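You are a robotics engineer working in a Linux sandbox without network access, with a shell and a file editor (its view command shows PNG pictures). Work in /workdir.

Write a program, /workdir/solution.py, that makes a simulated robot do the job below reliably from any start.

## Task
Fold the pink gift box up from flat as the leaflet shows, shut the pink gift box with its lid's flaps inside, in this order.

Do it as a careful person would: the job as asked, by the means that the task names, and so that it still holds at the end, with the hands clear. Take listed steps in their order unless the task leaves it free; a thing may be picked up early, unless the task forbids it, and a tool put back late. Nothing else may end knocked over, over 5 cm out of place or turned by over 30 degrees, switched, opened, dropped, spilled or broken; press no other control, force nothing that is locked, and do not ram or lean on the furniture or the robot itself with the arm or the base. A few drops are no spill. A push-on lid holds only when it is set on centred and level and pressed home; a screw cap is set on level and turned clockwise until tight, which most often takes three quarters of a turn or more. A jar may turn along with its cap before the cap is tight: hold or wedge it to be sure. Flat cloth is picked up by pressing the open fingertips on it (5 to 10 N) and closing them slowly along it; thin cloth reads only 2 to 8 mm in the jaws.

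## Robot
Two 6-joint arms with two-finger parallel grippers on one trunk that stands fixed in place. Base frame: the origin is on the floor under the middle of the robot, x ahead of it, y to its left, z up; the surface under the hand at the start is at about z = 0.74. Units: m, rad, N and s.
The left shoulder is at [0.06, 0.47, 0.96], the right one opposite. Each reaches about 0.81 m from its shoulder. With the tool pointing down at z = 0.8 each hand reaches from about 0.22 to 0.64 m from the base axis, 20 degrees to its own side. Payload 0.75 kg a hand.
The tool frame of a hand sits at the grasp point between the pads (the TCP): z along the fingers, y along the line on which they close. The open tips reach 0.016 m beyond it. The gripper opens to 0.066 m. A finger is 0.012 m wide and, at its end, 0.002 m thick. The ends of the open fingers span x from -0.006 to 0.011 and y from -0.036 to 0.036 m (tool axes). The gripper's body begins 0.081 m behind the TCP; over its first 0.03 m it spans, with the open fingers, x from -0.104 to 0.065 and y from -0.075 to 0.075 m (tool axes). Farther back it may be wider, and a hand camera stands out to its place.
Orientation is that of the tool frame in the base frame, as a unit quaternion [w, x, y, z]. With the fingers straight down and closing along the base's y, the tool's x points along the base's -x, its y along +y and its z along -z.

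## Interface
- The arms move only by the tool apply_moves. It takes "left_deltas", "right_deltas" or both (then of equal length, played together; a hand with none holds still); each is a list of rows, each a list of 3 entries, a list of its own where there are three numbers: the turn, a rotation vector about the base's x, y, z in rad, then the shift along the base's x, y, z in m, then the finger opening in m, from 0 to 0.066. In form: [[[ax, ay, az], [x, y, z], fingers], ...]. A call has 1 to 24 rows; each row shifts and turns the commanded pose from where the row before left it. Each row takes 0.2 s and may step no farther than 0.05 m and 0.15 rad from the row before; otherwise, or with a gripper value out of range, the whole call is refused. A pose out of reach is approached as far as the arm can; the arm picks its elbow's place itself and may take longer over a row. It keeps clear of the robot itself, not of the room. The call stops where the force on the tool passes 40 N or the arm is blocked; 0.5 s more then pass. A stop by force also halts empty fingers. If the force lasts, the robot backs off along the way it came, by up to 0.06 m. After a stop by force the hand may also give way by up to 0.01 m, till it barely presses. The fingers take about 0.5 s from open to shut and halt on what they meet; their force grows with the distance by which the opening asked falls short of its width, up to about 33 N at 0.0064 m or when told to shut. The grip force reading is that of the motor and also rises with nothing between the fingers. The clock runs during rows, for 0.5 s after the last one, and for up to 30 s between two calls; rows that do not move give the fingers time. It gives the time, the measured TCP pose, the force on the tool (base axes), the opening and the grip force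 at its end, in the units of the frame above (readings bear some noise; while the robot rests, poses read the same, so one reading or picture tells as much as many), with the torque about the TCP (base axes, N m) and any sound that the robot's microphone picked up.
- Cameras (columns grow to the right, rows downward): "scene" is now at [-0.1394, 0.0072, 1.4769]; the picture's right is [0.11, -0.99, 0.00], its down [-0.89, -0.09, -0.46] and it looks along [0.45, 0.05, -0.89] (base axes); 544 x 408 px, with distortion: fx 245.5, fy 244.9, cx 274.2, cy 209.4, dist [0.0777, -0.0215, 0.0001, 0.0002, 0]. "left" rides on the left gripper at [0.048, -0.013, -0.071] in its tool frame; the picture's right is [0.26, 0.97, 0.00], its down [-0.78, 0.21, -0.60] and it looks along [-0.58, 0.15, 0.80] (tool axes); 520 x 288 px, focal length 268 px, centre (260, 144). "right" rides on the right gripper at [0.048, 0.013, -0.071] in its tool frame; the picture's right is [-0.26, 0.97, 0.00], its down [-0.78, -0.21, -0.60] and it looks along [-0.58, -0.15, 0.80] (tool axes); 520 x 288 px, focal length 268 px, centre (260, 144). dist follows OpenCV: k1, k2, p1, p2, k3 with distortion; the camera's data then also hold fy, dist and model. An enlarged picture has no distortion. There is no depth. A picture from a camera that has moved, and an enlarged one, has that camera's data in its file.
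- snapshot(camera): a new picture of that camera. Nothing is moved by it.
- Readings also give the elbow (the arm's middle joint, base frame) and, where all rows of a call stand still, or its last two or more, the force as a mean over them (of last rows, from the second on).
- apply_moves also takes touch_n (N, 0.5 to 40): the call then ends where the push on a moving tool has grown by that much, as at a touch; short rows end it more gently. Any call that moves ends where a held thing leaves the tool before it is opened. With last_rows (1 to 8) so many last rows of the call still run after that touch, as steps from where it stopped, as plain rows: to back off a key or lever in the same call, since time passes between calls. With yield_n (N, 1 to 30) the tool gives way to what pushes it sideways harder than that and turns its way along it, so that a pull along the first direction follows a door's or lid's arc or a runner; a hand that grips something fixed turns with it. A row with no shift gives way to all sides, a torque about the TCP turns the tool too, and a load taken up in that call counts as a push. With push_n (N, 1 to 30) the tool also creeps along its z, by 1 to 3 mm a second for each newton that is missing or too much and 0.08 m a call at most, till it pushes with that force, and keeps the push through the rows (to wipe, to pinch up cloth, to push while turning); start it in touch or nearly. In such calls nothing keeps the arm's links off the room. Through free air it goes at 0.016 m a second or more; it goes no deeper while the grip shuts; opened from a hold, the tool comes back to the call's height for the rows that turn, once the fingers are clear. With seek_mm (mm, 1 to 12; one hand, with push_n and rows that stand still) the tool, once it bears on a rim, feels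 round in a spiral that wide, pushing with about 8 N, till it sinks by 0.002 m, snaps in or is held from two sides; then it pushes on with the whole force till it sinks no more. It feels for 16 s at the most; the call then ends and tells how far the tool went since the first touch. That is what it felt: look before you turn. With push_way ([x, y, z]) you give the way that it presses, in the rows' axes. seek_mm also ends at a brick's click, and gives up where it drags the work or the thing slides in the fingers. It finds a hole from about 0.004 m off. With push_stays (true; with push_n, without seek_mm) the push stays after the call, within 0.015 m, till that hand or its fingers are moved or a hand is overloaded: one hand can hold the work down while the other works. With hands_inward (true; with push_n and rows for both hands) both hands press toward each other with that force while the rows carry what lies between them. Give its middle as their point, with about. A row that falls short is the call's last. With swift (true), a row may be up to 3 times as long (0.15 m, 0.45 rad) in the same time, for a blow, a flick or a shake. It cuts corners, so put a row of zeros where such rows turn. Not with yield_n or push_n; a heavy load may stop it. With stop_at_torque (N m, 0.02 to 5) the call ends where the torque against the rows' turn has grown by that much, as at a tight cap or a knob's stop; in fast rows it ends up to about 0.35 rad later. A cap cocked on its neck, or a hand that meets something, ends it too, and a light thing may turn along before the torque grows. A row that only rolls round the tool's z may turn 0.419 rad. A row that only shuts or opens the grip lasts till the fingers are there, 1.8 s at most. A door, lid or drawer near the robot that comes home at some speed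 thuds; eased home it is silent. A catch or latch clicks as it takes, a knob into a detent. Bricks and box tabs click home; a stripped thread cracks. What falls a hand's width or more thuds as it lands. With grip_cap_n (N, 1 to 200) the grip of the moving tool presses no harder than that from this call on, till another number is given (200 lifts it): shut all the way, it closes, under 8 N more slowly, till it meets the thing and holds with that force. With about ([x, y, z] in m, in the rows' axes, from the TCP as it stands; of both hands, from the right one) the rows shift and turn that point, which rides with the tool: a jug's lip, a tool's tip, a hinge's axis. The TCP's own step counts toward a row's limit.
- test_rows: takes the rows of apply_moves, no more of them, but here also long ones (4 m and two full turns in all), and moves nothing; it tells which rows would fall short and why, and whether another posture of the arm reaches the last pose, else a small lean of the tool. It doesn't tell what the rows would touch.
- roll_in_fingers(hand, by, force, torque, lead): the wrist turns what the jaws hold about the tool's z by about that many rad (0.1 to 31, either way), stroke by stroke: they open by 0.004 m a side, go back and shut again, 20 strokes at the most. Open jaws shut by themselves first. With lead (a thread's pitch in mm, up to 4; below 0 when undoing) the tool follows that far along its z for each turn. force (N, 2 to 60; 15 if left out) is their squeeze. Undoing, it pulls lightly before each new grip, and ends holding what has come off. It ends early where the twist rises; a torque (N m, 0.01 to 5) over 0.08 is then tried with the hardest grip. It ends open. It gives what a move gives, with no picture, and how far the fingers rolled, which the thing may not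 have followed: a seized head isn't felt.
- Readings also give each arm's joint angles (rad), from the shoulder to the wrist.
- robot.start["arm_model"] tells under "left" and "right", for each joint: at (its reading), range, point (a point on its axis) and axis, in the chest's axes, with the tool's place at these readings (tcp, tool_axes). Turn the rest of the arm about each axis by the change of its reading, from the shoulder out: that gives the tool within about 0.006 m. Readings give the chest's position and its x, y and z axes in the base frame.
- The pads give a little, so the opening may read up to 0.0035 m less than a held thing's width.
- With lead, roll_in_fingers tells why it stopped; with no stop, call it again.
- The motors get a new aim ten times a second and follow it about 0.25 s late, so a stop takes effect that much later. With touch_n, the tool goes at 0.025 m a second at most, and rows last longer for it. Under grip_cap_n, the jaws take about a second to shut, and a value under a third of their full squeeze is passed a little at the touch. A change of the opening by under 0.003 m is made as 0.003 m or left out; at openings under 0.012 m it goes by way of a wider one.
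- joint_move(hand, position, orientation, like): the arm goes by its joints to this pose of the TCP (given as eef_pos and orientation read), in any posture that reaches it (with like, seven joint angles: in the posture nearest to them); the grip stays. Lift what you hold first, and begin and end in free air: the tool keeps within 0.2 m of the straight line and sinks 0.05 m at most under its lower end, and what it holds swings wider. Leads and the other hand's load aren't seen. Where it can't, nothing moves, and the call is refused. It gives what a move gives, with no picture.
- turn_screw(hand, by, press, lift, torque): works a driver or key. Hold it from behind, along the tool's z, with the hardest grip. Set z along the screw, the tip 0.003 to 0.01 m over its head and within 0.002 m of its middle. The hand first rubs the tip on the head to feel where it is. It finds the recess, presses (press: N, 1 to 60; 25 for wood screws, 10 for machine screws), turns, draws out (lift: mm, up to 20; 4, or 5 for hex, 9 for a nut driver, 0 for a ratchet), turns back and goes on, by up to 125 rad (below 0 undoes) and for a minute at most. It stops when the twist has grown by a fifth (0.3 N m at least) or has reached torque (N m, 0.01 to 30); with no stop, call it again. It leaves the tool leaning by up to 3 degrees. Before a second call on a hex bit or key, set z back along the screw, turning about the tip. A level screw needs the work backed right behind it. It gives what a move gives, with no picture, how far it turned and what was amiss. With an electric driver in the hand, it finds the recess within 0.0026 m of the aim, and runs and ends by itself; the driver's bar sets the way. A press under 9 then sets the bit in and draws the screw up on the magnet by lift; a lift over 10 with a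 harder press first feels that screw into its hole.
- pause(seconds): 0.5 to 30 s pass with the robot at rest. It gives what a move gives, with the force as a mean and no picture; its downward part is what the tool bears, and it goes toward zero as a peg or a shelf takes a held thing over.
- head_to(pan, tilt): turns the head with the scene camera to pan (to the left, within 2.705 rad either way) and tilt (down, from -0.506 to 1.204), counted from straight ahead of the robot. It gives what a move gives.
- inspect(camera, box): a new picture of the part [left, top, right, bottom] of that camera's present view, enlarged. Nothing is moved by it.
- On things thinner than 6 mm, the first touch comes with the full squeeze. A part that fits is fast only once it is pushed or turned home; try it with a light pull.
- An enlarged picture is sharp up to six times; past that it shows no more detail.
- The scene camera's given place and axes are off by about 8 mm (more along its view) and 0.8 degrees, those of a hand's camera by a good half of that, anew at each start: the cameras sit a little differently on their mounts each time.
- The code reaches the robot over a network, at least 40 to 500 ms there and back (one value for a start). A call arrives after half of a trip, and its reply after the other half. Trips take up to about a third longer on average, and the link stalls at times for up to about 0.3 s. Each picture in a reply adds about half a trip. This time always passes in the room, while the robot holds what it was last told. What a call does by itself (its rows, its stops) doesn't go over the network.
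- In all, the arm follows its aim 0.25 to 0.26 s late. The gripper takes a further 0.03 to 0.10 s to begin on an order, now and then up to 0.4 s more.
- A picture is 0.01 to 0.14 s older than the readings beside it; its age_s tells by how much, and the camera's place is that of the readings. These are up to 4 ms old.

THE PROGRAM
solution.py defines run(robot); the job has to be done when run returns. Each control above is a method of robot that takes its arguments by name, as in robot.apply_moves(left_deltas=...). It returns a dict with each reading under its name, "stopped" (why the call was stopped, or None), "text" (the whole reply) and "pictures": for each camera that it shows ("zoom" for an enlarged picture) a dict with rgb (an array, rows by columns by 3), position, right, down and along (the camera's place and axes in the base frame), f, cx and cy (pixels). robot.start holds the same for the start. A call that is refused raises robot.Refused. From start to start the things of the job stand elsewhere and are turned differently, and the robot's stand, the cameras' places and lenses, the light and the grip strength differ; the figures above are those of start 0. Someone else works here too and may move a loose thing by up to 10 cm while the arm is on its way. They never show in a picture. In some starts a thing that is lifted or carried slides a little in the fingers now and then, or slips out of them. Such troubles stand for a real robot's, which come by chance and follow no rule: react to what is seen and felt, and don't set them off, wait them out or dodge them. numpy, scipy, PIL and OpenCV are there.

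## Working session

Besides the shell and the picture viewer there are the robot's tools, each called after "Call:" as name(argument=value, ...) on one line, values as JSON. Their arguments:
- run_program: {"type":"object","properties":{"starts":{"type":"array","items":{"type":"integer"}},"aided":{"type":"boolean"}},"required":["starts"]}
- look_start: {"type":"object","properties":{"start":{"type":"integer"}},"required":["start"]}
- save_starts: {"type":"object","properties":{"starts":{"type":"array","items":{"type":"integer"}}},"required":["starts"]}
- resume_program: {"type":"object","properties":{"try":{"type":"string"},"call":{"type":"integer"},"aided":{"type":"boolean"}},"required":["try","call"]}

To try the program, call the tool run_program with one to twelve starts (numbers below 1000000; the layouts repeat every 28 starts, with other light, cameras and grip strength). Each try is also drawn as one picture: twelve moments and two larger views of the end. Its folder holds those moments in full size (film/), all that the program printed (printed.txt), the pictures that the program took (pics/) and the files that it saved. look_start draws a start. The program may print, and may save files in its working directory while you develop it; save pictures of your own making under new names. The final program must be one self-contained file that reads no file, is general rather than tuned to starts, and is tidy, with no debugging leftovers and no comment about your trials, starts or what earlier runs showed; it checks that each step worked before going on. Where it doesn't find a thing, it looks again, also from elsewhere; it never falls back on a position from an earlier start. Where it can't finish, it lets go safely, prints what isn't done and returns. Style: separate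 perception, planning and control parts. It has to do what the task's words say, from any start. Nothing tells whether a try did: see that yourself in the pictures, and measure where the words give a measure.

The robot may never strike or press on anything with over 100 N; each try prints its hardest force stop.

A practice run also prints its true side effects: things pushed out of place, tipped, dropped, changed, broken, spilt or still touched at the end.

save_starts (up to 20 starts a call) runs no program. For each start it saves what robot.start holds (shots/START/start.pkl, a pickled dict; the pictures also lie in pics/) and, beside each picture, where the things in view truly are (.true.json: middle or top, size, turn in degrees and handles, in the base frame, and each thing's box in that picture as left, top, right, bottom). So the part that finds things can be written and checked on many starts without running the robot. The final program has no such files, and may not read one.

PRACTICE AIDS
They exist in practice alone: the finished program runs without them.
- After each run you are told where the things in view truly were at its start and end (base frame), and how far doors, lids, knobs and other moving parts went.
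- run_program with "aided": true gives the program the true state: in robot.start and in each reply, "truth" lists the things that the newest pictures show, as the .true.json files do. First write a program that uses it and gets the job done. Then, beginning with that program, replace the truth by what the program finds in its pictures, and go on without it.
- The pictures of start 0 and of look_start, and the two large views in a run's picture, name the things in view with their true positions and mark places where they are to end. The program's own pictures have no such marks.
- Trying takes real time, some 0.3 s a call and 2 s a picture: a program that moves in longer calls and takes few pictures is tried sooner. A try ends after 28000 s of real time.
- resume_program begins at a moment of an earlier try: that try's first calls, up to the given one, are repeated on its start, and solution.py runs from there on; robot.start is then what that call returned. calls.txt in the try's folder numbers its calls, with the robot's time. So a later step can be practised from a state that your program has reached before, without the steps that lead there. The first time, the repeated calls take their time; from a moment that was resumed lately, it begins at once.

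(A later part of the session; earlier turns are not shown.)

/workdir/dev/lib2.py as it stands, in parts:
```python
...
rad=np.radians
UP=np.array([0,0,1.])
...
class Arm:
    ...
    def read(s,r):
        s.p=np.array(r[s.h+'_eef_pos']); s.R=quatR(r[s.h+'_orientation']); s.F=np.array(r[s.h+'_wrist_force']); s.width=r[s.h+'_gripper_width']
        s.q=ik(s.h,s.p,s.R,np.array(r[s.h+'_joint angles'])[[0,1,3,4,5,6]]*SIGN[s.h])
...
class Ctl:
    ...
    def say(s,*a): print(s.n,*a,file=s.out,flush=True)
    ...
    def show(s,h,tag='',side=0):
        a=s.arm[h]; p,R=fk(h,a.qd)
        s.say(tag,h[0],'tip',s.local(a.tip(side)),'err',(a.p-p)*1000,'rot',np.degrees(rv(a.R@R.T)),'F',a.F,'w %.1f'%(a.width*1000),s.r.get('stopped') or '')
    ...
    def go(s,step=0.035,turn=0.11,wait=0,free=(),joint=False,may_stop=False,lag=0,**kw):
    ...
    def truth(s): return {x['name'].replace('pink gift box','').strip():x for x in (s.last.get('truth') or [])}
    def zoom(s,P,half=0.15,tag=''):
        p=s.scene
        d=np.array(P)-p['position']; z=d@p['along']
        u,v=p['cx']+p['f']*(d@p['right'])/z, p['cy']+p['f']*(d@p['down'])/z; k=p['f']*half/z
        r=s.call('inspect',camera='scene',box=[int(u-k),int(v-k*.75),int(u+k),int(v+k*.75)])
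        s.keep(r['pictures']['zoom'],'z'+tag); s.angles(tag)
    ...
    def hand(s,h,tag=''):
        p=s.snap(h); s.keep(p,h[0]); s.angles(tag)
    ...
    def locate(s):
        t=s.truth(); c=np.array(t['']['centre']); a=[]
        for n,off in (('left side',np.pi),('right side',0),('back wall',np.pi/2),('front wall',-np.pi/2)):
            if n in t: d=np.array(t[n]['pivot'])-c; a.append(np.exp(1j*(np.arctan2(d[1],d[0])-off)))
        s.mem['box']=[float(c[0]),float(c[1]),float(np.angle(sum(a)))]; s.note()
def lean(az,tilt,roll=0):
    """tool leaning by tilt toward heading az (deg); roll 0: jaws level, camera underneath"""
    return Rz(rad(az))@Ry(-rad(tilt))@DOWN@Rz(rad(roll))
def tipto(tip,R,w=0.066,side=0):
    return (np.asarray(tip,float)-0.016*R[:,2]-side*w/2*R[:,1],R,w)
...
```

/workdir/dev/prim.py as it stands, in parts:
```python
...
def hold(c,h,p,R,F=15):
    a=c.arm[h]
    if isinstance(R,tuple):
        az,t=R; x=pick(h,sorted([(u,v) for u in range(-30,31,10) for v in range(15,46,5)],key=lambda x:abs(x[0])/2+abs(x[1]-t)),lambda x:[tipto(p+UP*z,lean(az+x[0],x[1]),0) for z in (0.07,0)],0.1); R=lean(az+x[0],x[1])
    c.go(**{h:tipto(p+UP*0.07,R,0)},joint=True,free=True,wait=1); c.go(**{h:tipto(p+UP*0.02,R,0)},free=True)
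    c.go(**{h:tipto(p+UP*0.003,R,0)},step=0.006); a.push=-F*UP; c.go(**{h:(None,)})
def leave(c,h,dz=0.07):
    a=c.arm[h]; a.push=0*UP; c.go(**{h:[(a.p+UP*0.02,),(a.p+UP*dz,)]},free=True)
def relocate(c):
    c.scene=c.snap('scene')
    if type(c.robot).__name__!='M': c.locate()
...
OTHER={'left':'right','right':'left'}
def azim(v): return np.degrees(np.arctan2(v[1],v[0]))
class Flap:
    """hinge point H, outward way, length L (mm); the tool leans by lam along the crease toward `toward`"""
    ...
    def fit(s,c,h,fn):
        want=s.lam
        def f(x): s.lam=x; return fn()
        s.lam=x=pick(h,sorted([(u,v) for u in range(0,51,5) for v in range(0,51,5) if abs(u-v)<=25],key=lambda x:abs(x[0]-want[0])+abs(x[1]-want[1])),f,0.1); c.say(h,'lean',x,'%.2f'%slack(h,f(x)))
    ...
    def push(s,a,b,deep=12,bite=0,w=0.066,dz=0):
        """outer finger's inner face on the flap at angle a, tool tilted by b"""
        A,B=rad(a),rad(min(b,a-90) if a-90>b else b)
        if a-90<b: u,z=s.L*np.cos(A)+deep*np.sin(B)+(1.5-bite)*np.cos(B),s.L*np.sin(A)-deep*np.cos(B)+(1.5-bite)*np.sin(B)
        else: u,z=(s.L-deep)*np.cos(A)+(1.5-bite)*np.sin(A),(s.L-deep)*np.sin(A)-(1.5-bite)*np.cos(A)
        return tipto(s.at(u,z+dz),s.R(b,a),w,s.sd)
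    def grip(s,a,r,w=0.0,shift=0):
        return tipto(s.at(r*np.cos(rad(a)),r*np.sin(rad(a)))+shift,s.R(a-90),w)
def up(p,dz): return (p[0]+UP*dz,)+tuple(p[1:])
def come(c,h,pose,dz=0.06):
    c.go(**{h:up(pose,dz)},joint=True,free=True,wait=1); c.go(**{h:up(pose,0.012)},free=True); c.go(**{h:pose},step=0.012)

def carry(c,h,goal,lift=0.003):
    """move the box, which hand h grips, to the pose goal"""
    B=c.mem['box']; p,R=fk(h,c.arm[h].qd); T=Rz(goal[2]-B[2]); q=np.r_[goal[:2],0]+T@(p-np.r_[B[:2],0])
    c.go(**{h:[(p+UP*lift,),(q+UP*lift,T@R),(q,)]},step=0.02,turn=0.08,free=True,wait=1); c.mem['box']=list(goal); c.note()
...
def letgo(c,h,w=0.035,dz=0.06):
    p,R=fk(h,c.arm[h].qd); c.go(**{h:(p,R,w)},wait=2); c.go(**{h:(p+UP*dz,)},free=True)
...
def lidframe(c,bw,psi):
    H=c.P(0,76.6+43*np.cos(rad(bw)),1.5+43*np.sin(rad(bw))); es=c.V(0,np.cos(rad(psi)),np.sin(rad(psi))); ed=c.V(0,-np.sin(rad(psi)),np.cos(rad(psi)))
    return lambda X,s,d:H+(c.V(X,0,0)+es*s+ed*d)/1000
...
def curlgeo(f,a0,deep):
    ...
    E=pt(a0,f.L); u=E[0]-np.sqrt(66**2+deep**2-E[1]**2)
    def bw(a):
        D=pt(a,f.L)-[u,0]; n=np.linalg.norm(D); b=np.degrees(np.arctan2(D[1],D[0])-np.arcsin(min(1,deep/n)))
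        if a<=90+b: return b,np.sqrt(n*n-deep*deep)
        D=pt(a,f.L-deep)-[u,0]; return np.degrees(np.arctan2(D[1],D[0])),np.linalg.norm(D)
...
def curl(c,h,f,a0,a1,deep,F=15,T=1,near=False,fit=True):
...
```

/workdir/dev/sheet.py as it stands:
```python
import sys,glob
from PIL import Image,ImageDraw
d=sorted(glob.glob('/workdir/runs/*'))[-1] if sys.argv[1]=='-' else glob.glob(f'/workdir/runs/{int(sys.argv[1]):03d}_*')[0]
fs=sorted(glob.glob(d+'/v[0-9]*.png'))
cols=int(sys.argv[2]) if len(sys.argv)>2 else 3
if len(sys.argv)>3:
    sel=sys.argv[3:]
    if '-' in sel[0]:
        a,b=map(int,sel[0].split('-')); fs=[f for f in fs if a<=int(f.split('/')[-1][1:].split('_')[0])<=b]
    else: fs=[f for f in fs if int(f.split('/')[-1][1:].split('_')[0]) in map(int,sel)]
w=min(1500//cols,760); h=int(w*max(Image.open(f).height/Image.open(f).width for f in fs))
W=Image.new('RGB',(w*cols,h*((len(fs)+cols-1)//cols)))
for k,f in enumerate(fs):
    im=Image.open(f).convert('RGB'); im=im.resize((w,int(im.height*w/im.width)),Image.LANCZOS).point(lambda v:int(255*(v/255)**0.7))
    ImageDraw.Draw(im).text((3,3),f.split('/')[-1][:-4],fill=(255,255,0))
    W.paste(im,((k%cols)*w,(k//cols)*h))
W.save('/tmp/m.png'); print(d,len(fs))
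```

View /tmp/m.png

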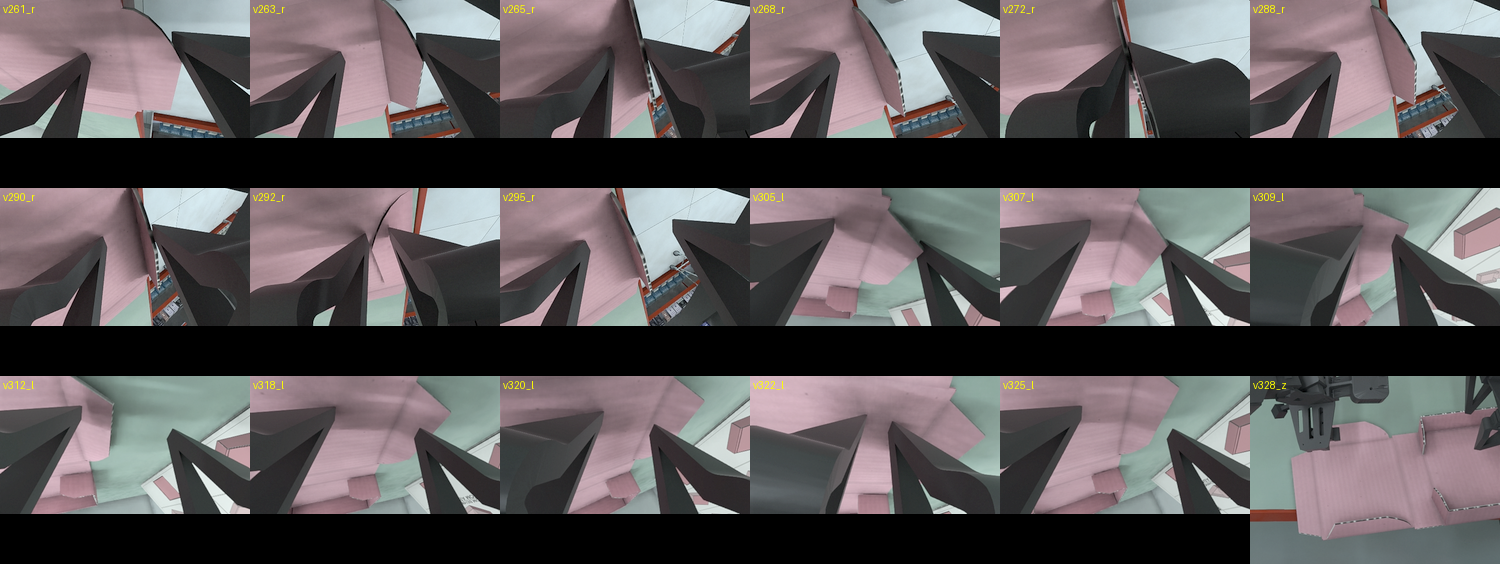

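```bash
cd /workdir/dev; python3 - <<'E'
s=open('prim.py').read()
s=s.replace("""    def bw(a):
        D=pt(a,f.L)-[u,0]; n=""","""    deep0=deep
    def bw(a):
        deep=deep0 if a0>55 else np.interp(a,(50,95),(deep0,max(deep0,17)))
        D=pt(a,f.L)-[u,0]; n=""")
s+='''
def wallhold(c,X=10):
    hold(c,'right',c.P(X,-58,42),lean(azim(c.V(0,1,0)),50,180),13)
def sweep1(c):
    P,V=c.P,c.V; az=azim(V(0,-1,0)); L=lambda bw,psi:lidframe(c,bw,psi)
    def flank(bw,psi,t,deep,X,gap=0):
        R=lean(az,t); return tipto(L(bw,psi)(X,144.6+gap,-1.5)+(R[:,2]*deep+R[:,0]*6)/1000,R,0)
    def face(bw,psi,t,s,X=-62):
        R=lean(az,t); return tipto(L(bw,psi)(X,s,-1.5)+R[:,0]*0.006,R,0)
    come(c,'left',flank(0,0,40,20,-72,28),0.05); c.go(left=[flank(0,0,40,20,-72,-2)],step=0.012)
    c.go(left=[flank(12,15,45,22,-72,-2),flank(22,30,55,26,-66,-2),flank(30,45,62,32,-62)],step=0.02); c.zoom(P(0,100,70),0.25,'45')
    c.go(left=[face(40,60,62,115),face(55,80,58,118),face(66,100,50,121)],step=0.02); c.zoom(P(0,100,70),0.25,'100')
    c.go(left=[face(76,115,45,124),face(84,130,42,126)],step=0.015,wait=5); c.zoom(P(0,50,70),0.2,'end'); c.show('left')
    c.go(left=[face(66,100,50,115),face(45,70,62,112),face(30,45,62,112)],step=0.03); a=c.arm['left']; c.go(left=(a.p+V(0,0.05,0),),free=True); c.zoom(P(0,100,70),0.25,'free')
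def rollsign(az,t,way): return max((90,-90),key=lambda r:-lean(az,t,r)[:,0]@way)
def pusher(c,bw,psi,t,w=0.0,s=52,off=0):
    az=azim(c.V(0,-1,0)); R=lean(az,t,rollsign(az,t,c.V(1,0,0)))
    return tipto(lidframe(c,bw,psi)(0,s,-2.5-off),R,w,np.sign(R[2,1]))
def tuck(c,psi,f,s0=120,r=20,off=0,w=None):
    D=np.array([143.1+r*np.cos(rad(f))+1.5*np.sin(rad(f))-s0,r*np.sin(rad(f))-1.5*np.cos(rad(f))+1.5]); t=np.degrees(np.arctan2(D[1],D[0]))-(180-psi)
    az=azim(c.V(0,1,0)); R=lean(az,t,rollsign(az,t,c.V(1,0,0)))
    return tipto(lidframe(c,90,psi)(0,s0,-1.5-off),R,np.linalg.norm(D)/1000 if w is None else w,np.sign(R[:,1]@c.V(0,1,0)))
'''
open('prim.py','w').write(s)
E
cat > e21.py <<'E'
def main(c):
    P,V=c.P,c.V; c.locate(); p='left'
    far=Flap(P(87,203,1.5),V(1,0,0),35,V(0,-1,0),(20,20))
    curl(c,p,far,25,125,11); relocate(c); assert type(c.robot).__name__=='M' or c.truth()['right lid wing']['now']>45
    far.H=P(87,203,1.5); curl(c,p,far,66,178,11,near=True,fit=False); relocate(c); far=Flap(P(87,203,1.5),V(1,0,0),35,V(0,-1,0),(20,20))
    c.go(left=[far.grip(92,18,0.05),far.grip(92,18)],wait=3); carry(c,p,(0.352,-0.09,0)); letgo(c,p); relocate(c); c.say(c.mem['box'])
    wallhold(c); c.show('right'); relocate(c); c.say(c.mem['box'])
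    f=Flap(P(-58,262.7,1.5),V(0,1,0),35,V(1,0,0),(0,0)); curl(c,p,f,0,130,16,fit=False); leave(c,p,0.05); relocate(c)
    sweep1(c)
E
./b e21 42 297
```

```text
ok 24 lines t=85 {'left': [0.573, 0.369], 'right': [0.408, 0.689]} near singular: []
```

Call:
resume_program(try="runs/042_start0", call=297, aided=true)

```text
start 0: the program ran to its end; ended at 461 s after 18 calls; force stops 0; side effects: none; picture: runs/043_start0/film.png
truly, at the start (base frame, m): pink gift box middle [0.471, 0.002, 0.741], turned -1.0 degrees; pink gift box left front ear middle [0.356, -0.096, 0.741], turned to -0.0 degrees (shut 90.0, open 0.0); pink gift box inner wall middle [0.468, -0.146, 0.741], turned to 0.0 degrees (shut 90.0, open 0.0); pink gift box wall top middle [0.468, -0.122, 0.741], turned to -0.0 degrees (shut 90.0, open 0.0); pink gift box left back ear middle [0.36, 0.102, 0.741], turned to 0.0 degrees (shut 90.0, open 0.0); pink gift box front wall middle [0.469, -0.097, 0.741], turned to -0.0 degrees (shut 90.0, open 0.0); pink gift box left lid wing middle [0.372, 0.198, 0.741], turned to 0.0 degrees (shut 90.0, open 0.0); pink gift box left side middle [0.358, 0.004, 0.741], turned to 0.0 degrees (shut 90.0, open 0.0); pink gift box back wall middle [0.473, 0.1, 0.741], turned to -0.0 degrees (shut 90.0, open 0.0); pink gift box lid middle [0.475, 0.193, 0.741], turned to 0.0 degrees (shut 90.0, open 0.0); pink gift box right front ear middle [0.582, -0.101, 0.741], turned to -0.0 degrees (shut 90.0, open 0.0); pink gift box lid flap middle [0.477, 0.281, 0.741], turned to 0.0 degrees (shut 90.0, open 0.0); pink gift box right side middle [0.584, -0.001, 0.741], turned to 0.0 degrees (shut 90.0, open 0.0); pink gift box right back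 ear middle [0.586, 0.097, 0.741], turned to 0.0 degrees (shut 90.0, open 0.0); pink gift box right lid wing middle [0.579, 0.193, 0.741], turned to 0.0 degrees (shut 90.0, open 0.0); leaflet middle [0.743, -0.09, 0.873], turned -89.0 degrees
truly, at the end (base frame, m): pink gift box middle [0.366, -0.18, 0.742], turned 2.0 degrees; pink gift box right lid wing middle [0.461, 0.017, 0.749], turned to 27.3 degrees (shut 90.0, open 0.0); pink gift box lid middle [0.36, 0.011, 0.741], turned to 0.0 degrees (shut 90.0, open 0.0); pink gift box wall top middle [0.369, -0.253, 0.785], turned to 88.1 degrees (shut 90.0, open 0.0); pink gift box right back ear middle [0.431, -0.102, 0.763], turned to 84.8 degrees (shut 90.0, open 0.0); pink gift box inner wall middle [0.369, -0.25, 0.764], turned to 90.9 degrees (shut 90.0, open 0.0); pink gift box right side middle [0.458, -0.177, 0.763], turned to 89.0 degrees (shut 90.0, open 0.0); pink gift box front wall middle [0.369, -0.257, 0.763], turned to 89.3 degrees (shut 90.0, open 0.0); pink gift box lid flap middle [0.357, 0.1, 0.742], turned to 1.0 degrees (shut 90.0, open 0.0); pink gift box left side middle [0.275, -0.183, 0.763], turned to 89.5 degrees (shut 90.0, open 0.0); pink gift box left back ear middle [0.296, -0.105, 0.763], turned to 79.5 degrees (shut 90.0, open 0.0); pink gift box back wall middle [0.363, -0.082, 0.742], turned to -0.0 degrees (shut 90.0, open 0.0); pink gift box left lid wing middle [0.275, 0.011, 0.758], turned to 96.4 degrees (shut 90.0, open 0.0); leaflet middle [0.743, -0.09, 0.873], turned -89.0 degrees
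truly, parts that move: pink gift box left front ear turns from 90 (shut) to 0 (open) degrees: -0 at the start, -0 to -0 on the way, -0 at the end; pink gift box inner wall turns from 90 (shut) to 0 (open) degrees: 0 at the start, 0 to 90.9 on the way, 90.9 at the end; pink gift box wall top turns from 90 (shut) to 0 (open) degrees: -0 at the start, -0 to 88.1 on the way, 88.1 at the end; pink gift box left back ear turns from 90 (shut) to 0 (open) degrees: 0 at the start, 0 to 79.6 on the way, 79.5 at the end; pink gift box front wall turns from 90 (shut) to 0 (open) degrees: -0 at the start, -0 to 89.3 on the way, 89.3 at the end; pink gift box left lid wing turns from 90 (shut) to 0 (open) degrees: 0 at the start, 0 to 172 on the way, 96.4 at the end; pink gift box left side turns from 90 (shut) to 0 (open) degrees: 0 at the start, 0 to 89.7 on the way, 89.5 at the end; pink gift box back wall turns from 90 (shut) to 0 (open) degrees: -0 at the start, -0.8 to -0 on the way, -0 at the end
```

```bash
cd /workdir; dev/o | sed 's/ [LR]BE=[0-9]*//g'; python3 dev/sheet.py - 6
```

```text
298 left lean (20, 15) 0.21
305 pin box [0.419, -0.179, 0.742] 5.0 0 LLW=97 LF=1 RLW=26
307 65 box [0.412, -0.177, 0.742] 5.0 0 LLW=96 LF=1 RLW=55
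309 125 box [0.368, -0.182, 0.742] 3.0 0 LLW=96 LF=1 RLW=42
309 l tip [46.9 211.9 6.2] err [-2.3 9.1 3.6] rot [-1.3 1.7 -1.5] F [5.6 -1.8 6.2] w 28.0 
312 rest box [0.366, -0.18, 0.742] 2.0 0 LLW=96 LF=1 RLW=27
313 AssertionError
315 box [0.366, -0.18, 0.742] 2.0 0 LLW=96 LF=1 RLW=27
/workdir/runs/043_start0 5
```

View /tmp/m.png

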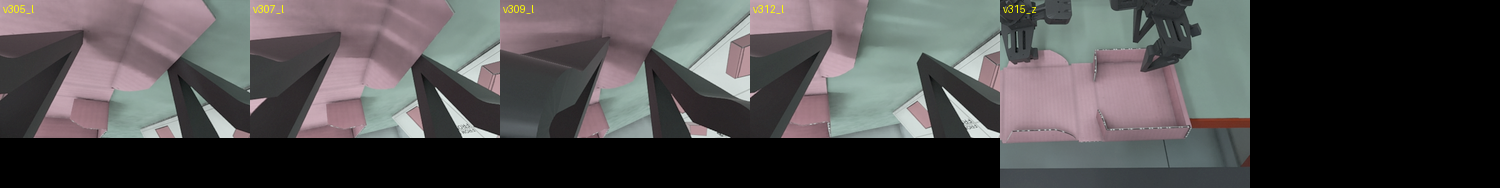

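```bash
cd /workdir/dev; python3 - <<'E'
s=open('prim.py').read()
s=s.replace("deep=deep0 if a0>55 else np.interp(a,(50,95),(deep0,max(deep0,17)))","deep=np.interp(a,(a0,100),(deep0,deep0-3))")
s+='''
def rise2(c,h,f,a0,F=4):
    b=-18 if a0==0 else -5; a=c.arm[h]; o=c.arm[OTHER[h]]; z0=f.L*np.sin(rad(a0))+1.5; deep=16 if a0==0 else z0-6; g=90+b*0.8
    come(c,h,f.push(a0,b,deep,-10)); c.go(**{h:f.push(a0,b,deep,1)},step=0.006); a.push=-f.out*F; o.push=o.push+f.out*F*0.6
    c.go(**{h:[f.push(x,b,deep-x/20 if a0==0 else deep,2) for x in np.linspace(a0,70,8)],OTHER[h]:(None,)},step=0.007); c.hand(h,'70'); c.show(h,side=f.sd)
    a.push=-f.out*F/2; c.go(**{h:[f.push(g,g-90,17,0,w) for w in (0.066,0.05,0.035,0.02,0.008)]+[f.grip(g,18)]},wait=3); a.push=0*UP; o.push=o.push*[0,0,1]
    c.go(**{h:f.grip(90,18),OTHER[h]:(None,)}); c.hand(h,'grip'); c.show(h)
def bend(c,h,f,top,T=1):
    c.go(**{h:[f.grip(a,18,shift=UP*0.002) for a in np.linspace(90,top,4)[1:]]},wait=T*5); c.hand(h,'over'); rest=0.55*top
    c.go(**{h:[f.grip(a,18,shift=UP*0.001) for a in np.linspace(top,rest,4)[1:]]}); return rest
'''
open('prim.py','w').write(s)
E
cat > e21.py <<'E'
def main(c):
    P,V=c.P,c.V; c.locate(); p='left'; g='right'; W=lambda Y:Flap(P(87,Y,1.5),V(1,0,0),35,V(0,-1,0),(25,15))
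    hold(c,g,P(-15,150,3),(azim(V(0,1,0)),25),13)
    far=W(222); far.fit(c,p,lambda:[up(far.push(25,-5,8,-10),0.04),far.push(25,-5,8,-10),far.push(70,-5),far.push(86,-4),far.grip(86,18)]+[far.grip(x,18) for x in (105,115,125,135)])
    rise2(c,p,far,25); leave(c,g); c.go(right=tipto(P(-40,30,130),lean(90,20)),joint=True); carry(c,p,(0.385,-0.15,0)); lam=far.lam; far=W(222); far.lam=lam
    bend(c,p,far,135); c.go(left=far.grip(74,18,0.066),wait=2); relocate(c); assert type(c.robot).__name__=='M' or c.truth()['right lid wing']['now']>45
    far=W(203); curl(c,p,far,72,178,13,near=True); relocate(c); far=W(203)
    c.go(left=[far.grip(92,18,0.05),far.grip(92,18)],wait=3); carry(c,p,(0.352,-0.09,0)); letgo(c,p); relocate(c); c.say(c.mem['box'])
    hold(c,g,P(15,180,3),(azim(V(0,1,0)),35),13)
    f=Flap(P(-58,262.7,1.5),V(0,1,0),35,V(1,0,0),(0,0)); rise2(c,p,f,0); leave(c,g); wallhold(c); c.show('right'); bend(c,p,f,125); letgo(c,p,0.05); relocate(c); c.say(c.mem['box'])
    sweep1(c)
E
./b e21 42 297
```

```text
ok 25 lines t=97 {'left': [0.59, 0.234], 'right': [0.535, 0.528]} near singular: [('lfar', 317), ('lfar', 318)]
```

```bash
cd /workdir; ls; ls dev; wc -l dev/lib2.py dev/prim.py; cat dev/b; cat dev/o; cat dev/e21.py
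```

```text
dev
pics
runs
shots
solution.py
start0
akin.py
b
build.py
e1.py
e10.py
e11.py
e12.py
e13.py
e14.py
e15.py
e16.py
e17.py
e18.py
e19.py
e2.py
e20.py
e21.py
e3.py
e4.py
e5.py
e6.py
e7.py
e8.py
e9.py
geo0.py
kin.py
lib0.py
lib1.py
lib2.py
mock.py
o
plot.py
prim.py
rect.py
sheet.py
t1.py
t2.py
t3.py
t4.py
t5.py
t6.py
t7.py
t8.py
  172 dev/lib2.py
  277 dev/prim.py
  449 total
#!/bin/bash
cd /workdir; e=$1; shift; python3 dev/build.py dev/lib2.py dev/$e.py $@ && python3 dev/mock.py $@
#!/bin/bash
cat $(ls -d /workdir/runs/* | tail -1)/out.txt | sed 's/  */ /g;s/\[ /[/g;s/ \]/]/g;s/FW=89 //;s/IW=9[01] //;s/ WT=8[78]//;s/ RS=\(89\|90\)//;s/ LS=\(89\|90\)//;s/ [LR]FE=\(90\|89\)//g' | cut -c1-150
def main(c):
    P,V=c.P,c.V; c.locate(); p='left'; g='right'; W=lambda Y:Flap(P(87,Y,1.5),V(1,0,0),35,V(0,-1,0),(25,15))
    hold(c,g,P(-15,150,3),(azim(V(0,1,0)),25),13)
    far=W(222); far.fit(c,p,lambda:[up(far.push(25,-5,8,-10),0.04),far.push(25,-5,8,-10),far.push(70,-5),far.push(86,-4),far.grip(86,18)]+[far.grip(x,18) for x in (105,115,125,135)])
    rise2(c,p,far,25); leave(c,g); c.go(right=tipto(P(-40,30,130),lean(90,20)),joint=True); carry(c,p,(0.385,-0.15,0)); lam=far.lam; far=W(222); far.lam=lam
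    bend(c,p,far,135); c.go(left=far.grip(74,18,0.066),wait=2); relocate(c); assert type(c.robot).__name__=='M' or c.truth()['right lid wing']['now']>45
    far=W(203); curl(c,p,far,72,178,13,near=True); relocate(c); far=W(203)
    c.go(left=[far.grip(92,18,0.05),far.grip(92,18)],wait=3); carry(c,p,(0.352,-0.09,0)); letgo(c,p); relocate(c); c.say(c.mem['box'])
    hold(c,g,P(15,180,3),(azim(V(0,1,0)),35),13)
    f=Flap(P(-58,262.7,1.5),V(0,1,0),35,V(1,0,0),(0,0)); rise2(c,p,f,0); leave(c,g); wallhold(c); c.show('right'); bend(c,p,f,125); letgo(c,p,0.05); relocate(c); c.say(c.mem['box'])
    sweep1(c)
```

```bash
cd /workdir; cat dev/lib2.py
```

```text
import numpy as np, pickle, cv2, time
from scipy.spatial.transform import Rotation as Rot
np.set_printoptions(precision=1,suppress=True,linewidth=200)
HANDS=('left','right')
SIGN={'left':np.array([-1,1,1,-1,1,-1.]),'right':np.ones(6)}
SH={'left':np.array([0.06,0.47,0.96]),'right':np.array([0.06,-0.47,0.96])}
LO=np.array([-3.05,-1.81,0.26,-3.0,-1.8,-3.0]); HI=np.array([3.05,1.21,3.1,3.0,2.17,3.0])
PLAY=np.array([0.003,0.015,0.007,0,0,0]); KP=np.array([60,300,230,60,100,20.])
def Ry(a): c,s=np.cos(a),np.sin(a); return np.array([[c,0,s],[0,1,0],[-s,0,c]])
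def Rz(a): c,s=np.cos(a),np.sin(a); return np.array([[c,-s,0],[s,c,0],[0,0,1]])
def quatR(q): return Rot.from_quat([q[1],q[2],q[3],q[0]]).as_matrix()
def rv(R): return Rot.from_matrix(R).as_rotvec()
def Rv(v): return Rot.from_rotvec(np.asarray(v,float)).as_matrix()
def unit(v): v=np.asarray(v,float); return v/np.linalg.norm(v)
def frame(z,y):
    z=unit(z); y=np.asarray(y,float); y=unit(y-z*(y@z)); return np.c_[np.cross(y,z),y,z]
def wrap(a): return (a+np.pi)%(2*np.pi)-np.pi
rad=np.radians
UP=np.array([0,0,1.])
DOWN=frame([0,0,-1],[0,1,0])
def fk(h,q,jac=False):
    R0=Rz(q[0]); R1=R0@Ry(q[1]); E=SH[h]+R1@[0.05955,0,0.3]; R2=R1@Ry(q[2]); W=E+R2@[0,0,0.3]
    R3=R2@Rz(q[3]); R4=R3@Ry(q[4]); R=R4@Rz(q[5]); p=W+R[:,2]*0.1998
    if not jac: return p,R
    ax=[R0[:,2],R0[:,1],R0[:,1],R2[:,2],R3[:,1],R[:,2]]; pt=[SH[h],SH[h],E,W,W,W]
    return p,R,np.array([np.r_[np.cross(a,p-o),a] for a,o in zip(ax,pt)]).T
def ik(h,p,R,near):
    W=p-0.1998*R[:,2]-SH[h]; q0=np.arctan2(W[1],W[0]); r=np.hypot(W[0],W[1]); d=np.linalg.norm(W)
    L=np.hypot(0.05955,0.3); b=np.arctan2(0.05955,0.3)
    e=np.arccos(np.clip((d*d-L*L-0.09)/(2*L*0.3),-1,1)); q1=np.arctan2(r,W[2])-np.arctan2(0.3*np.sin(e),L+0.3*np.cos(e))-b; q2=e+b
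    M=(Rz(q0)@Ry(q1+q2)).T@R
    q4=np.arccos(np.clip(M[2,2],-1,1)); q3=np.arctan2(M[1,2],M[0,2]); q5=np.arctan2(M[2,1],-M[2,0])
    c=[near+wrap(np.array(x)-near) for x in ([q0,q1,q2,q3,q4,q5],[q0,q1,q2,q3+np.pi,-q4,q5+np.pi])]
    return min(c,key=lambda q:np.abs(q-near).sum())
def ok(q): return bool(np.all(q>LO) and np.all(q<HI))
class Arm:
    def __init__(s,h,r):
        s.h=h; s.read(r); s.qc=s.q.copy(); s.s=np.zeros(6); s.b=np.zeros(6); s.w=0.066; s.qd=s.q.copy(); s.push=np.zeros(3); s.load=np.zeros(6)
    def read(s,r):
        s.p=np.array(r[s.h+'_eef_pos']); s.R=quatR(r[s.h+'_orientation']); s.F=np.array(r[s.h+'_wrist_force']); s.width=r[s.h+'_gripper_width']
        s.q=ik(s.h,s.p,s.R,np.array(r[s.h+'_joint angles'])[[0,1,3,4,5,6]]*SIGN[s.h])
    def reset(s):
        s.qc=s.q.copy(); s.qd=s.q.copy(); s.s=np.zeros(6); s.load=np.zeros(6); s.push=np.zeros(3)
    def learn(s):
        s.b=s.q-s.qc+PLAY*s.s+s.load
    def row(s,qd,w):
        load=fk(s.h,qd,True)[2][:3].T@s.push/KP
        gap=qd+load-(s.qc-PLAY*s.s+s.b)
        s.s=np.where(np.abs(gap)>0.0012,np.sign(gap),s.s)
        s.load=load; qc=qd+load-s.b+PLAY*s.s
        (p0,R0),(p1,R1)=fk(s.h,s.qc),fk(s.h,qc)
        s.qc=qc; s.qd=qd; s.w=w
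        return rv(R1@R0.T),p1-p0,w
    def tip(s,side): return s.p+0.016*s.R[:,2]+side*s.width/2*s.R[:,1]
class Ctl:
    def __init__(s,robot,state=None):
        s.robot=robot; s.r=robot.start; s.log=[]; s.n=0; s.out=open('out.txt','w')
        s.arm={h:Arm(h,s.r) for h in HANDS}; s.mem={}
        if state:
            s.n=state['n']; s.mem=state.get('mem',{})
            for h in HANDS: s.arm[h].__dict__.update({k:(np.array(v) if isinstance(v,list) else v) for k,v in state['cmd'][h].items()})
    def say(s,*a): print(s.n,*a,file=s.out,flush=True)
    def call(s,name,**k):
        r=getattr(s.robot,name)(**k); s.n+=1
        if 'left_eef_pos' in r:
            s.r=r
            for a in s.arm.values(): a.read(r)
        s.last=r
        s.log.append(dict(n=s.n,name=name,args=k,r={a:b for a,b in r.items() if a!='pictures'},cmd=None)); s.note()
        for l in r['text'].split('\n'):
            if any(w in l for w in ('reach','sound','heard','click','stopp','short','block','thud')): s.say('!!',l.replace('out of reach, approached as far as the arm can','').replace('(the readings are from after the stop); the commanded pose is now the measured one','')[:150])
        return r
    def note(s):
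        s.log[-1]['cmd']={h:{k:(getattr(a,k).tolist() if k!='w' else a.w) for k in ('qc','s','b','w','qd','push','load')} for h,a in s.arm.items()}; s.log[-1]['mem']=dict(s.mem)
    def save(s): pickle.dump(s.log,open('log.pkl','wb'))
    def show(s,h,tag='',side=0):
        a=s.arm[h]; p,R=fk(h,a.qd)
        s.say(tag,h[0],'tip',s.local(a.tip(side)),'err',(a.p-p)*1000,'rot',np.degrees(rv(a.R@R.T)),'F',a.F,'w %.1f'%(a.width*1000),s.r.get('stopped') or '')
    def P(s,x,y,z):
        B=s.mem['box']; return np.array([B[0],B[1],0.74])+Rz(B[2])@np.array([x,y,z])/1000
    def V(s,*v): return Rz(s.mem['box'][2])@np.array(v,float)
    def local(s,p):
        B=s.mem['box']; return Rz(B[2]).T@(p-[B[0],B[1],0.74])*1000
    def go(s,step=0.035,turn=0.11,wait=0,free=(),joint=False,may_stop=False,lag=0,**kw):
        paths={h:kw.pop(h) for h in HANDS if h in kw}
        paths={h:(p if isinstance(p,list) else [p]) for h,p in paths.items()}
        cur={h:(s.arm[h].qd,s.arm[h].w) for h in paths}; qs={h:[] for h in paths}
        for i in range(max(len(p) for p in paths.values())):
            seg={}
            for h,p in paths.items():
                w=p[min(i,len(p)-1)]; w=list(w)+[None]*(3-len(w)); p0,R0=fk(h,cur[h][0])
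                seg[h]=(p0,R0,p0 if w[0] is None else np.array(w[0],float),R0 if w[1] is None else w[1],cur[h][1] if w[2] is None else w[2])
            if joint:
                goal={}
                for h,(p0,R0,p1,R1,w) in seg.items():
                    c=[wrap(ik(h,p1,R1,np.array([0,0.4,1.6,a,b,0]))) for a,b in ((0,1),(0,-1),(2,1),(-2,1),(2,-1),(-2,-1))]
                    c=[q for q in c if ok(q)]
                    if not c: raise ValueError(f'{h} unreachable {p1*1000} {wrap(ik(h,p1,R1,cur[h][0]))}')
                    goal[h]=min(c,key=lambda q:np.abs(q-cur[h][0]).sum()+3*(q[4]<0)+abs(q[3]))
                n=1
                for h in paths:
                    T=[fk(h,cur[h][0]+(goal[h]-cur[h][0])*k/20) for k in range(21)]
                    n=max(n,int(np.ceil(20*max(max(np.linalg.norm(a[0]-b[0])/step,np.linalg.norm(rv(a[1]@b[1].T))/turn) for a,b in zip(T,T[1:])))),int(np.abs(goal[h]-cur[h][0]).max()/0.2))
                for h in paths:
                    qs[h]+=[(cur[h][0]+(goal[h]-cur[h][0])*k/n,seg[h][4]) for k in range(1,n+1)]; cur[h]=qs[h][-1]
                continue
            n=max(1,*[int(np.ceil(max(np.linalg.norm(g[2]-g[0])/step,np.linalg.norm(rv(g[3]@g[1].T))/turn)-1e-6)) for g in seg.values()])
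            for h,(p0,R0,p1,R1,w) in seg.items():
                d=rv(R1@R0.T)
                for k in range(1,n+1):
                    q=ik(h,p0+(p1-p0)*k/n,Rv(d*k/n)@R0,cur[h][0])
                    if not ok(q): raise ValueError(f'{h} limit {q} at {p1*1000}')
                    cur[h]=(q,w); qs[h].append(cur[h])
        if lag:
            for h in paths: w=[s.arm[h].w]*lag+[x[1] for x in qs[h]]; q=[x[0] for x in qs[h]]; qs[h]=list(zip(q+[q[-1]]*lag,w))
        k0=0; N=len(next(iter(qs.values()))); again=6
        while k0 is not None:
            rows={h:[] for h in paths}; idx=[]
            for k in range(k0,N):
                rr={h:s.arm[h].row(*qs[h][k]) for h in paths}
                m=int(np.ceil(max(1e-6,*[max(np.linalg.norm(r[0])/0.145,np.linalg.norm(r[1])/0.048) for r in rr.values()]))); idx+=[k]*m
                for h,r in rr.items(): rows[h]+=[[(r[0]/m).tolist(),(r[1]/m).tolist(),float(r[2])]]*m
            for h in paths: rows[h]+=[[[0,0,0],[0,0,0],float(s.arm[h].w)]]*wait
            idx+=[N-1]*wait; k0=None
            for a in range(0,len(idx),24):
                r=s.call('apply_moves',**{h+'_deltas':v[a:a+24] for h,v in rows.items()},**kw)
                if r['stopped']:
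                    for h in paths: s.arm[h].reset()
                    s.note()
                    if 'left the tool' in r['stopped'] and again:
                        import re; again-=1; k0=idx[min(len(idx)-1,a+int(re.search(r'stopped in row (\d+)',r['text']).group(1))-1)]; break
                    if 'touch_n' not in kw and not may_stop: raise ValueError('stopped')
                    return r
                if 'out of reach' in r['text'] and 'short by 0.0 m' not in r['text']: raise ValueError('reach')
        for h in (paths if free is True else free): s.arm[h].learn()
        s.note()
        return r
    def snap(s,cam): return s.call('snapshot',camera=cam)['pictures'][cam]
    def truth(s): return {x['name'].replace('pink gift box','').strip():x for x in (s.last.get('truth') or [])}
    def zoom(s,P,half=0.15,tag=''):
        p=s.scene
        d=np.array(P)-p['position']; z=d@p['along']
        u,v=p['cx']+p['f']*(d@p['right'])/z, p['cy']+p['f']*(d@p['down'])/z; k=p['f']*half/z
        r=s.call('inspect',camera='scene',box=[int(u-k),int(v-k*.75),int(u+k),int(v+k*.75)])
        s.keep(r['pictures']['zoom'],'z'+tag); s.angles(tag)
    def keep(s,p,tag):
        s.log[-1]['pic']=p; s.log[-1]['tag']=tag; cv2.imwrite(f'v{s.n:03d}_{tag}.png',p['rgb'][...,::-1])
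    def hand(s,h,tag=''):
        p=s.snap(h); s.keep(p,h[0]); s.angles(tag)
    def angles(s,tag=''):
        t=s.truth(); ab=lambda n:''.join(w[0] for w in n.split()).upper() if ' ' in n else n
        s.say(tag,'box',*((t['']['centre'],t['']['yaw'],t[''].get('tilt')) if '' in t else ()),' '.join(f"{ab(n)}={x['now']:.0f}" for n,x in sorted(t.items()) if 'now' in x and abs(x['now'])>0.6))
    def locate(s):
        t=s.truth(); c=np.array(t['']['centre']); a=[]
        for n,off in (('left side',np.pi),('right side',0),('back wall',np.pi/2),('front wall',-np.pi/2)):
            if n in t: d=np.array(t[n]['pivot'])-c; a.append(np.exp(1j*(np.arctan2(d[1],d[0])-off)))
        s.mem['box']=[float(c[0]),float(c[1]),float(np.angle(sum(a)))]; s.note()
def lean(az,tilt,roll=0):
    """tool leaning by tilt toward heading az (deg); roll 0: jaws level, camera underneath"""
    return Rz(rad(az))@Ry(-rad(tilt))@DOWN@Rz(rad(roll))
def tipto(tip,R,w=0.066,side=0):
    return (np.asarray(tip,float)-0.016*R[:,2]-side*w/2*R[:,1],R,w)
def run(robot):
    c=Ctl(robot,STATE)
    try:
        if STATE is None: c.call('head_to',pan=0,tilt=0.9)
        c.scene=c.snap('scene')
        if STATE is None: c.locate()
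        main(c)
    except Exception:
        import traceback; c.say(traceback.format_exc().strip().split('\n')[-1]); c.scene=c.snap('scene'); c.zoom(c.P(0,0,0),0.25)
    finally: c.save()
```

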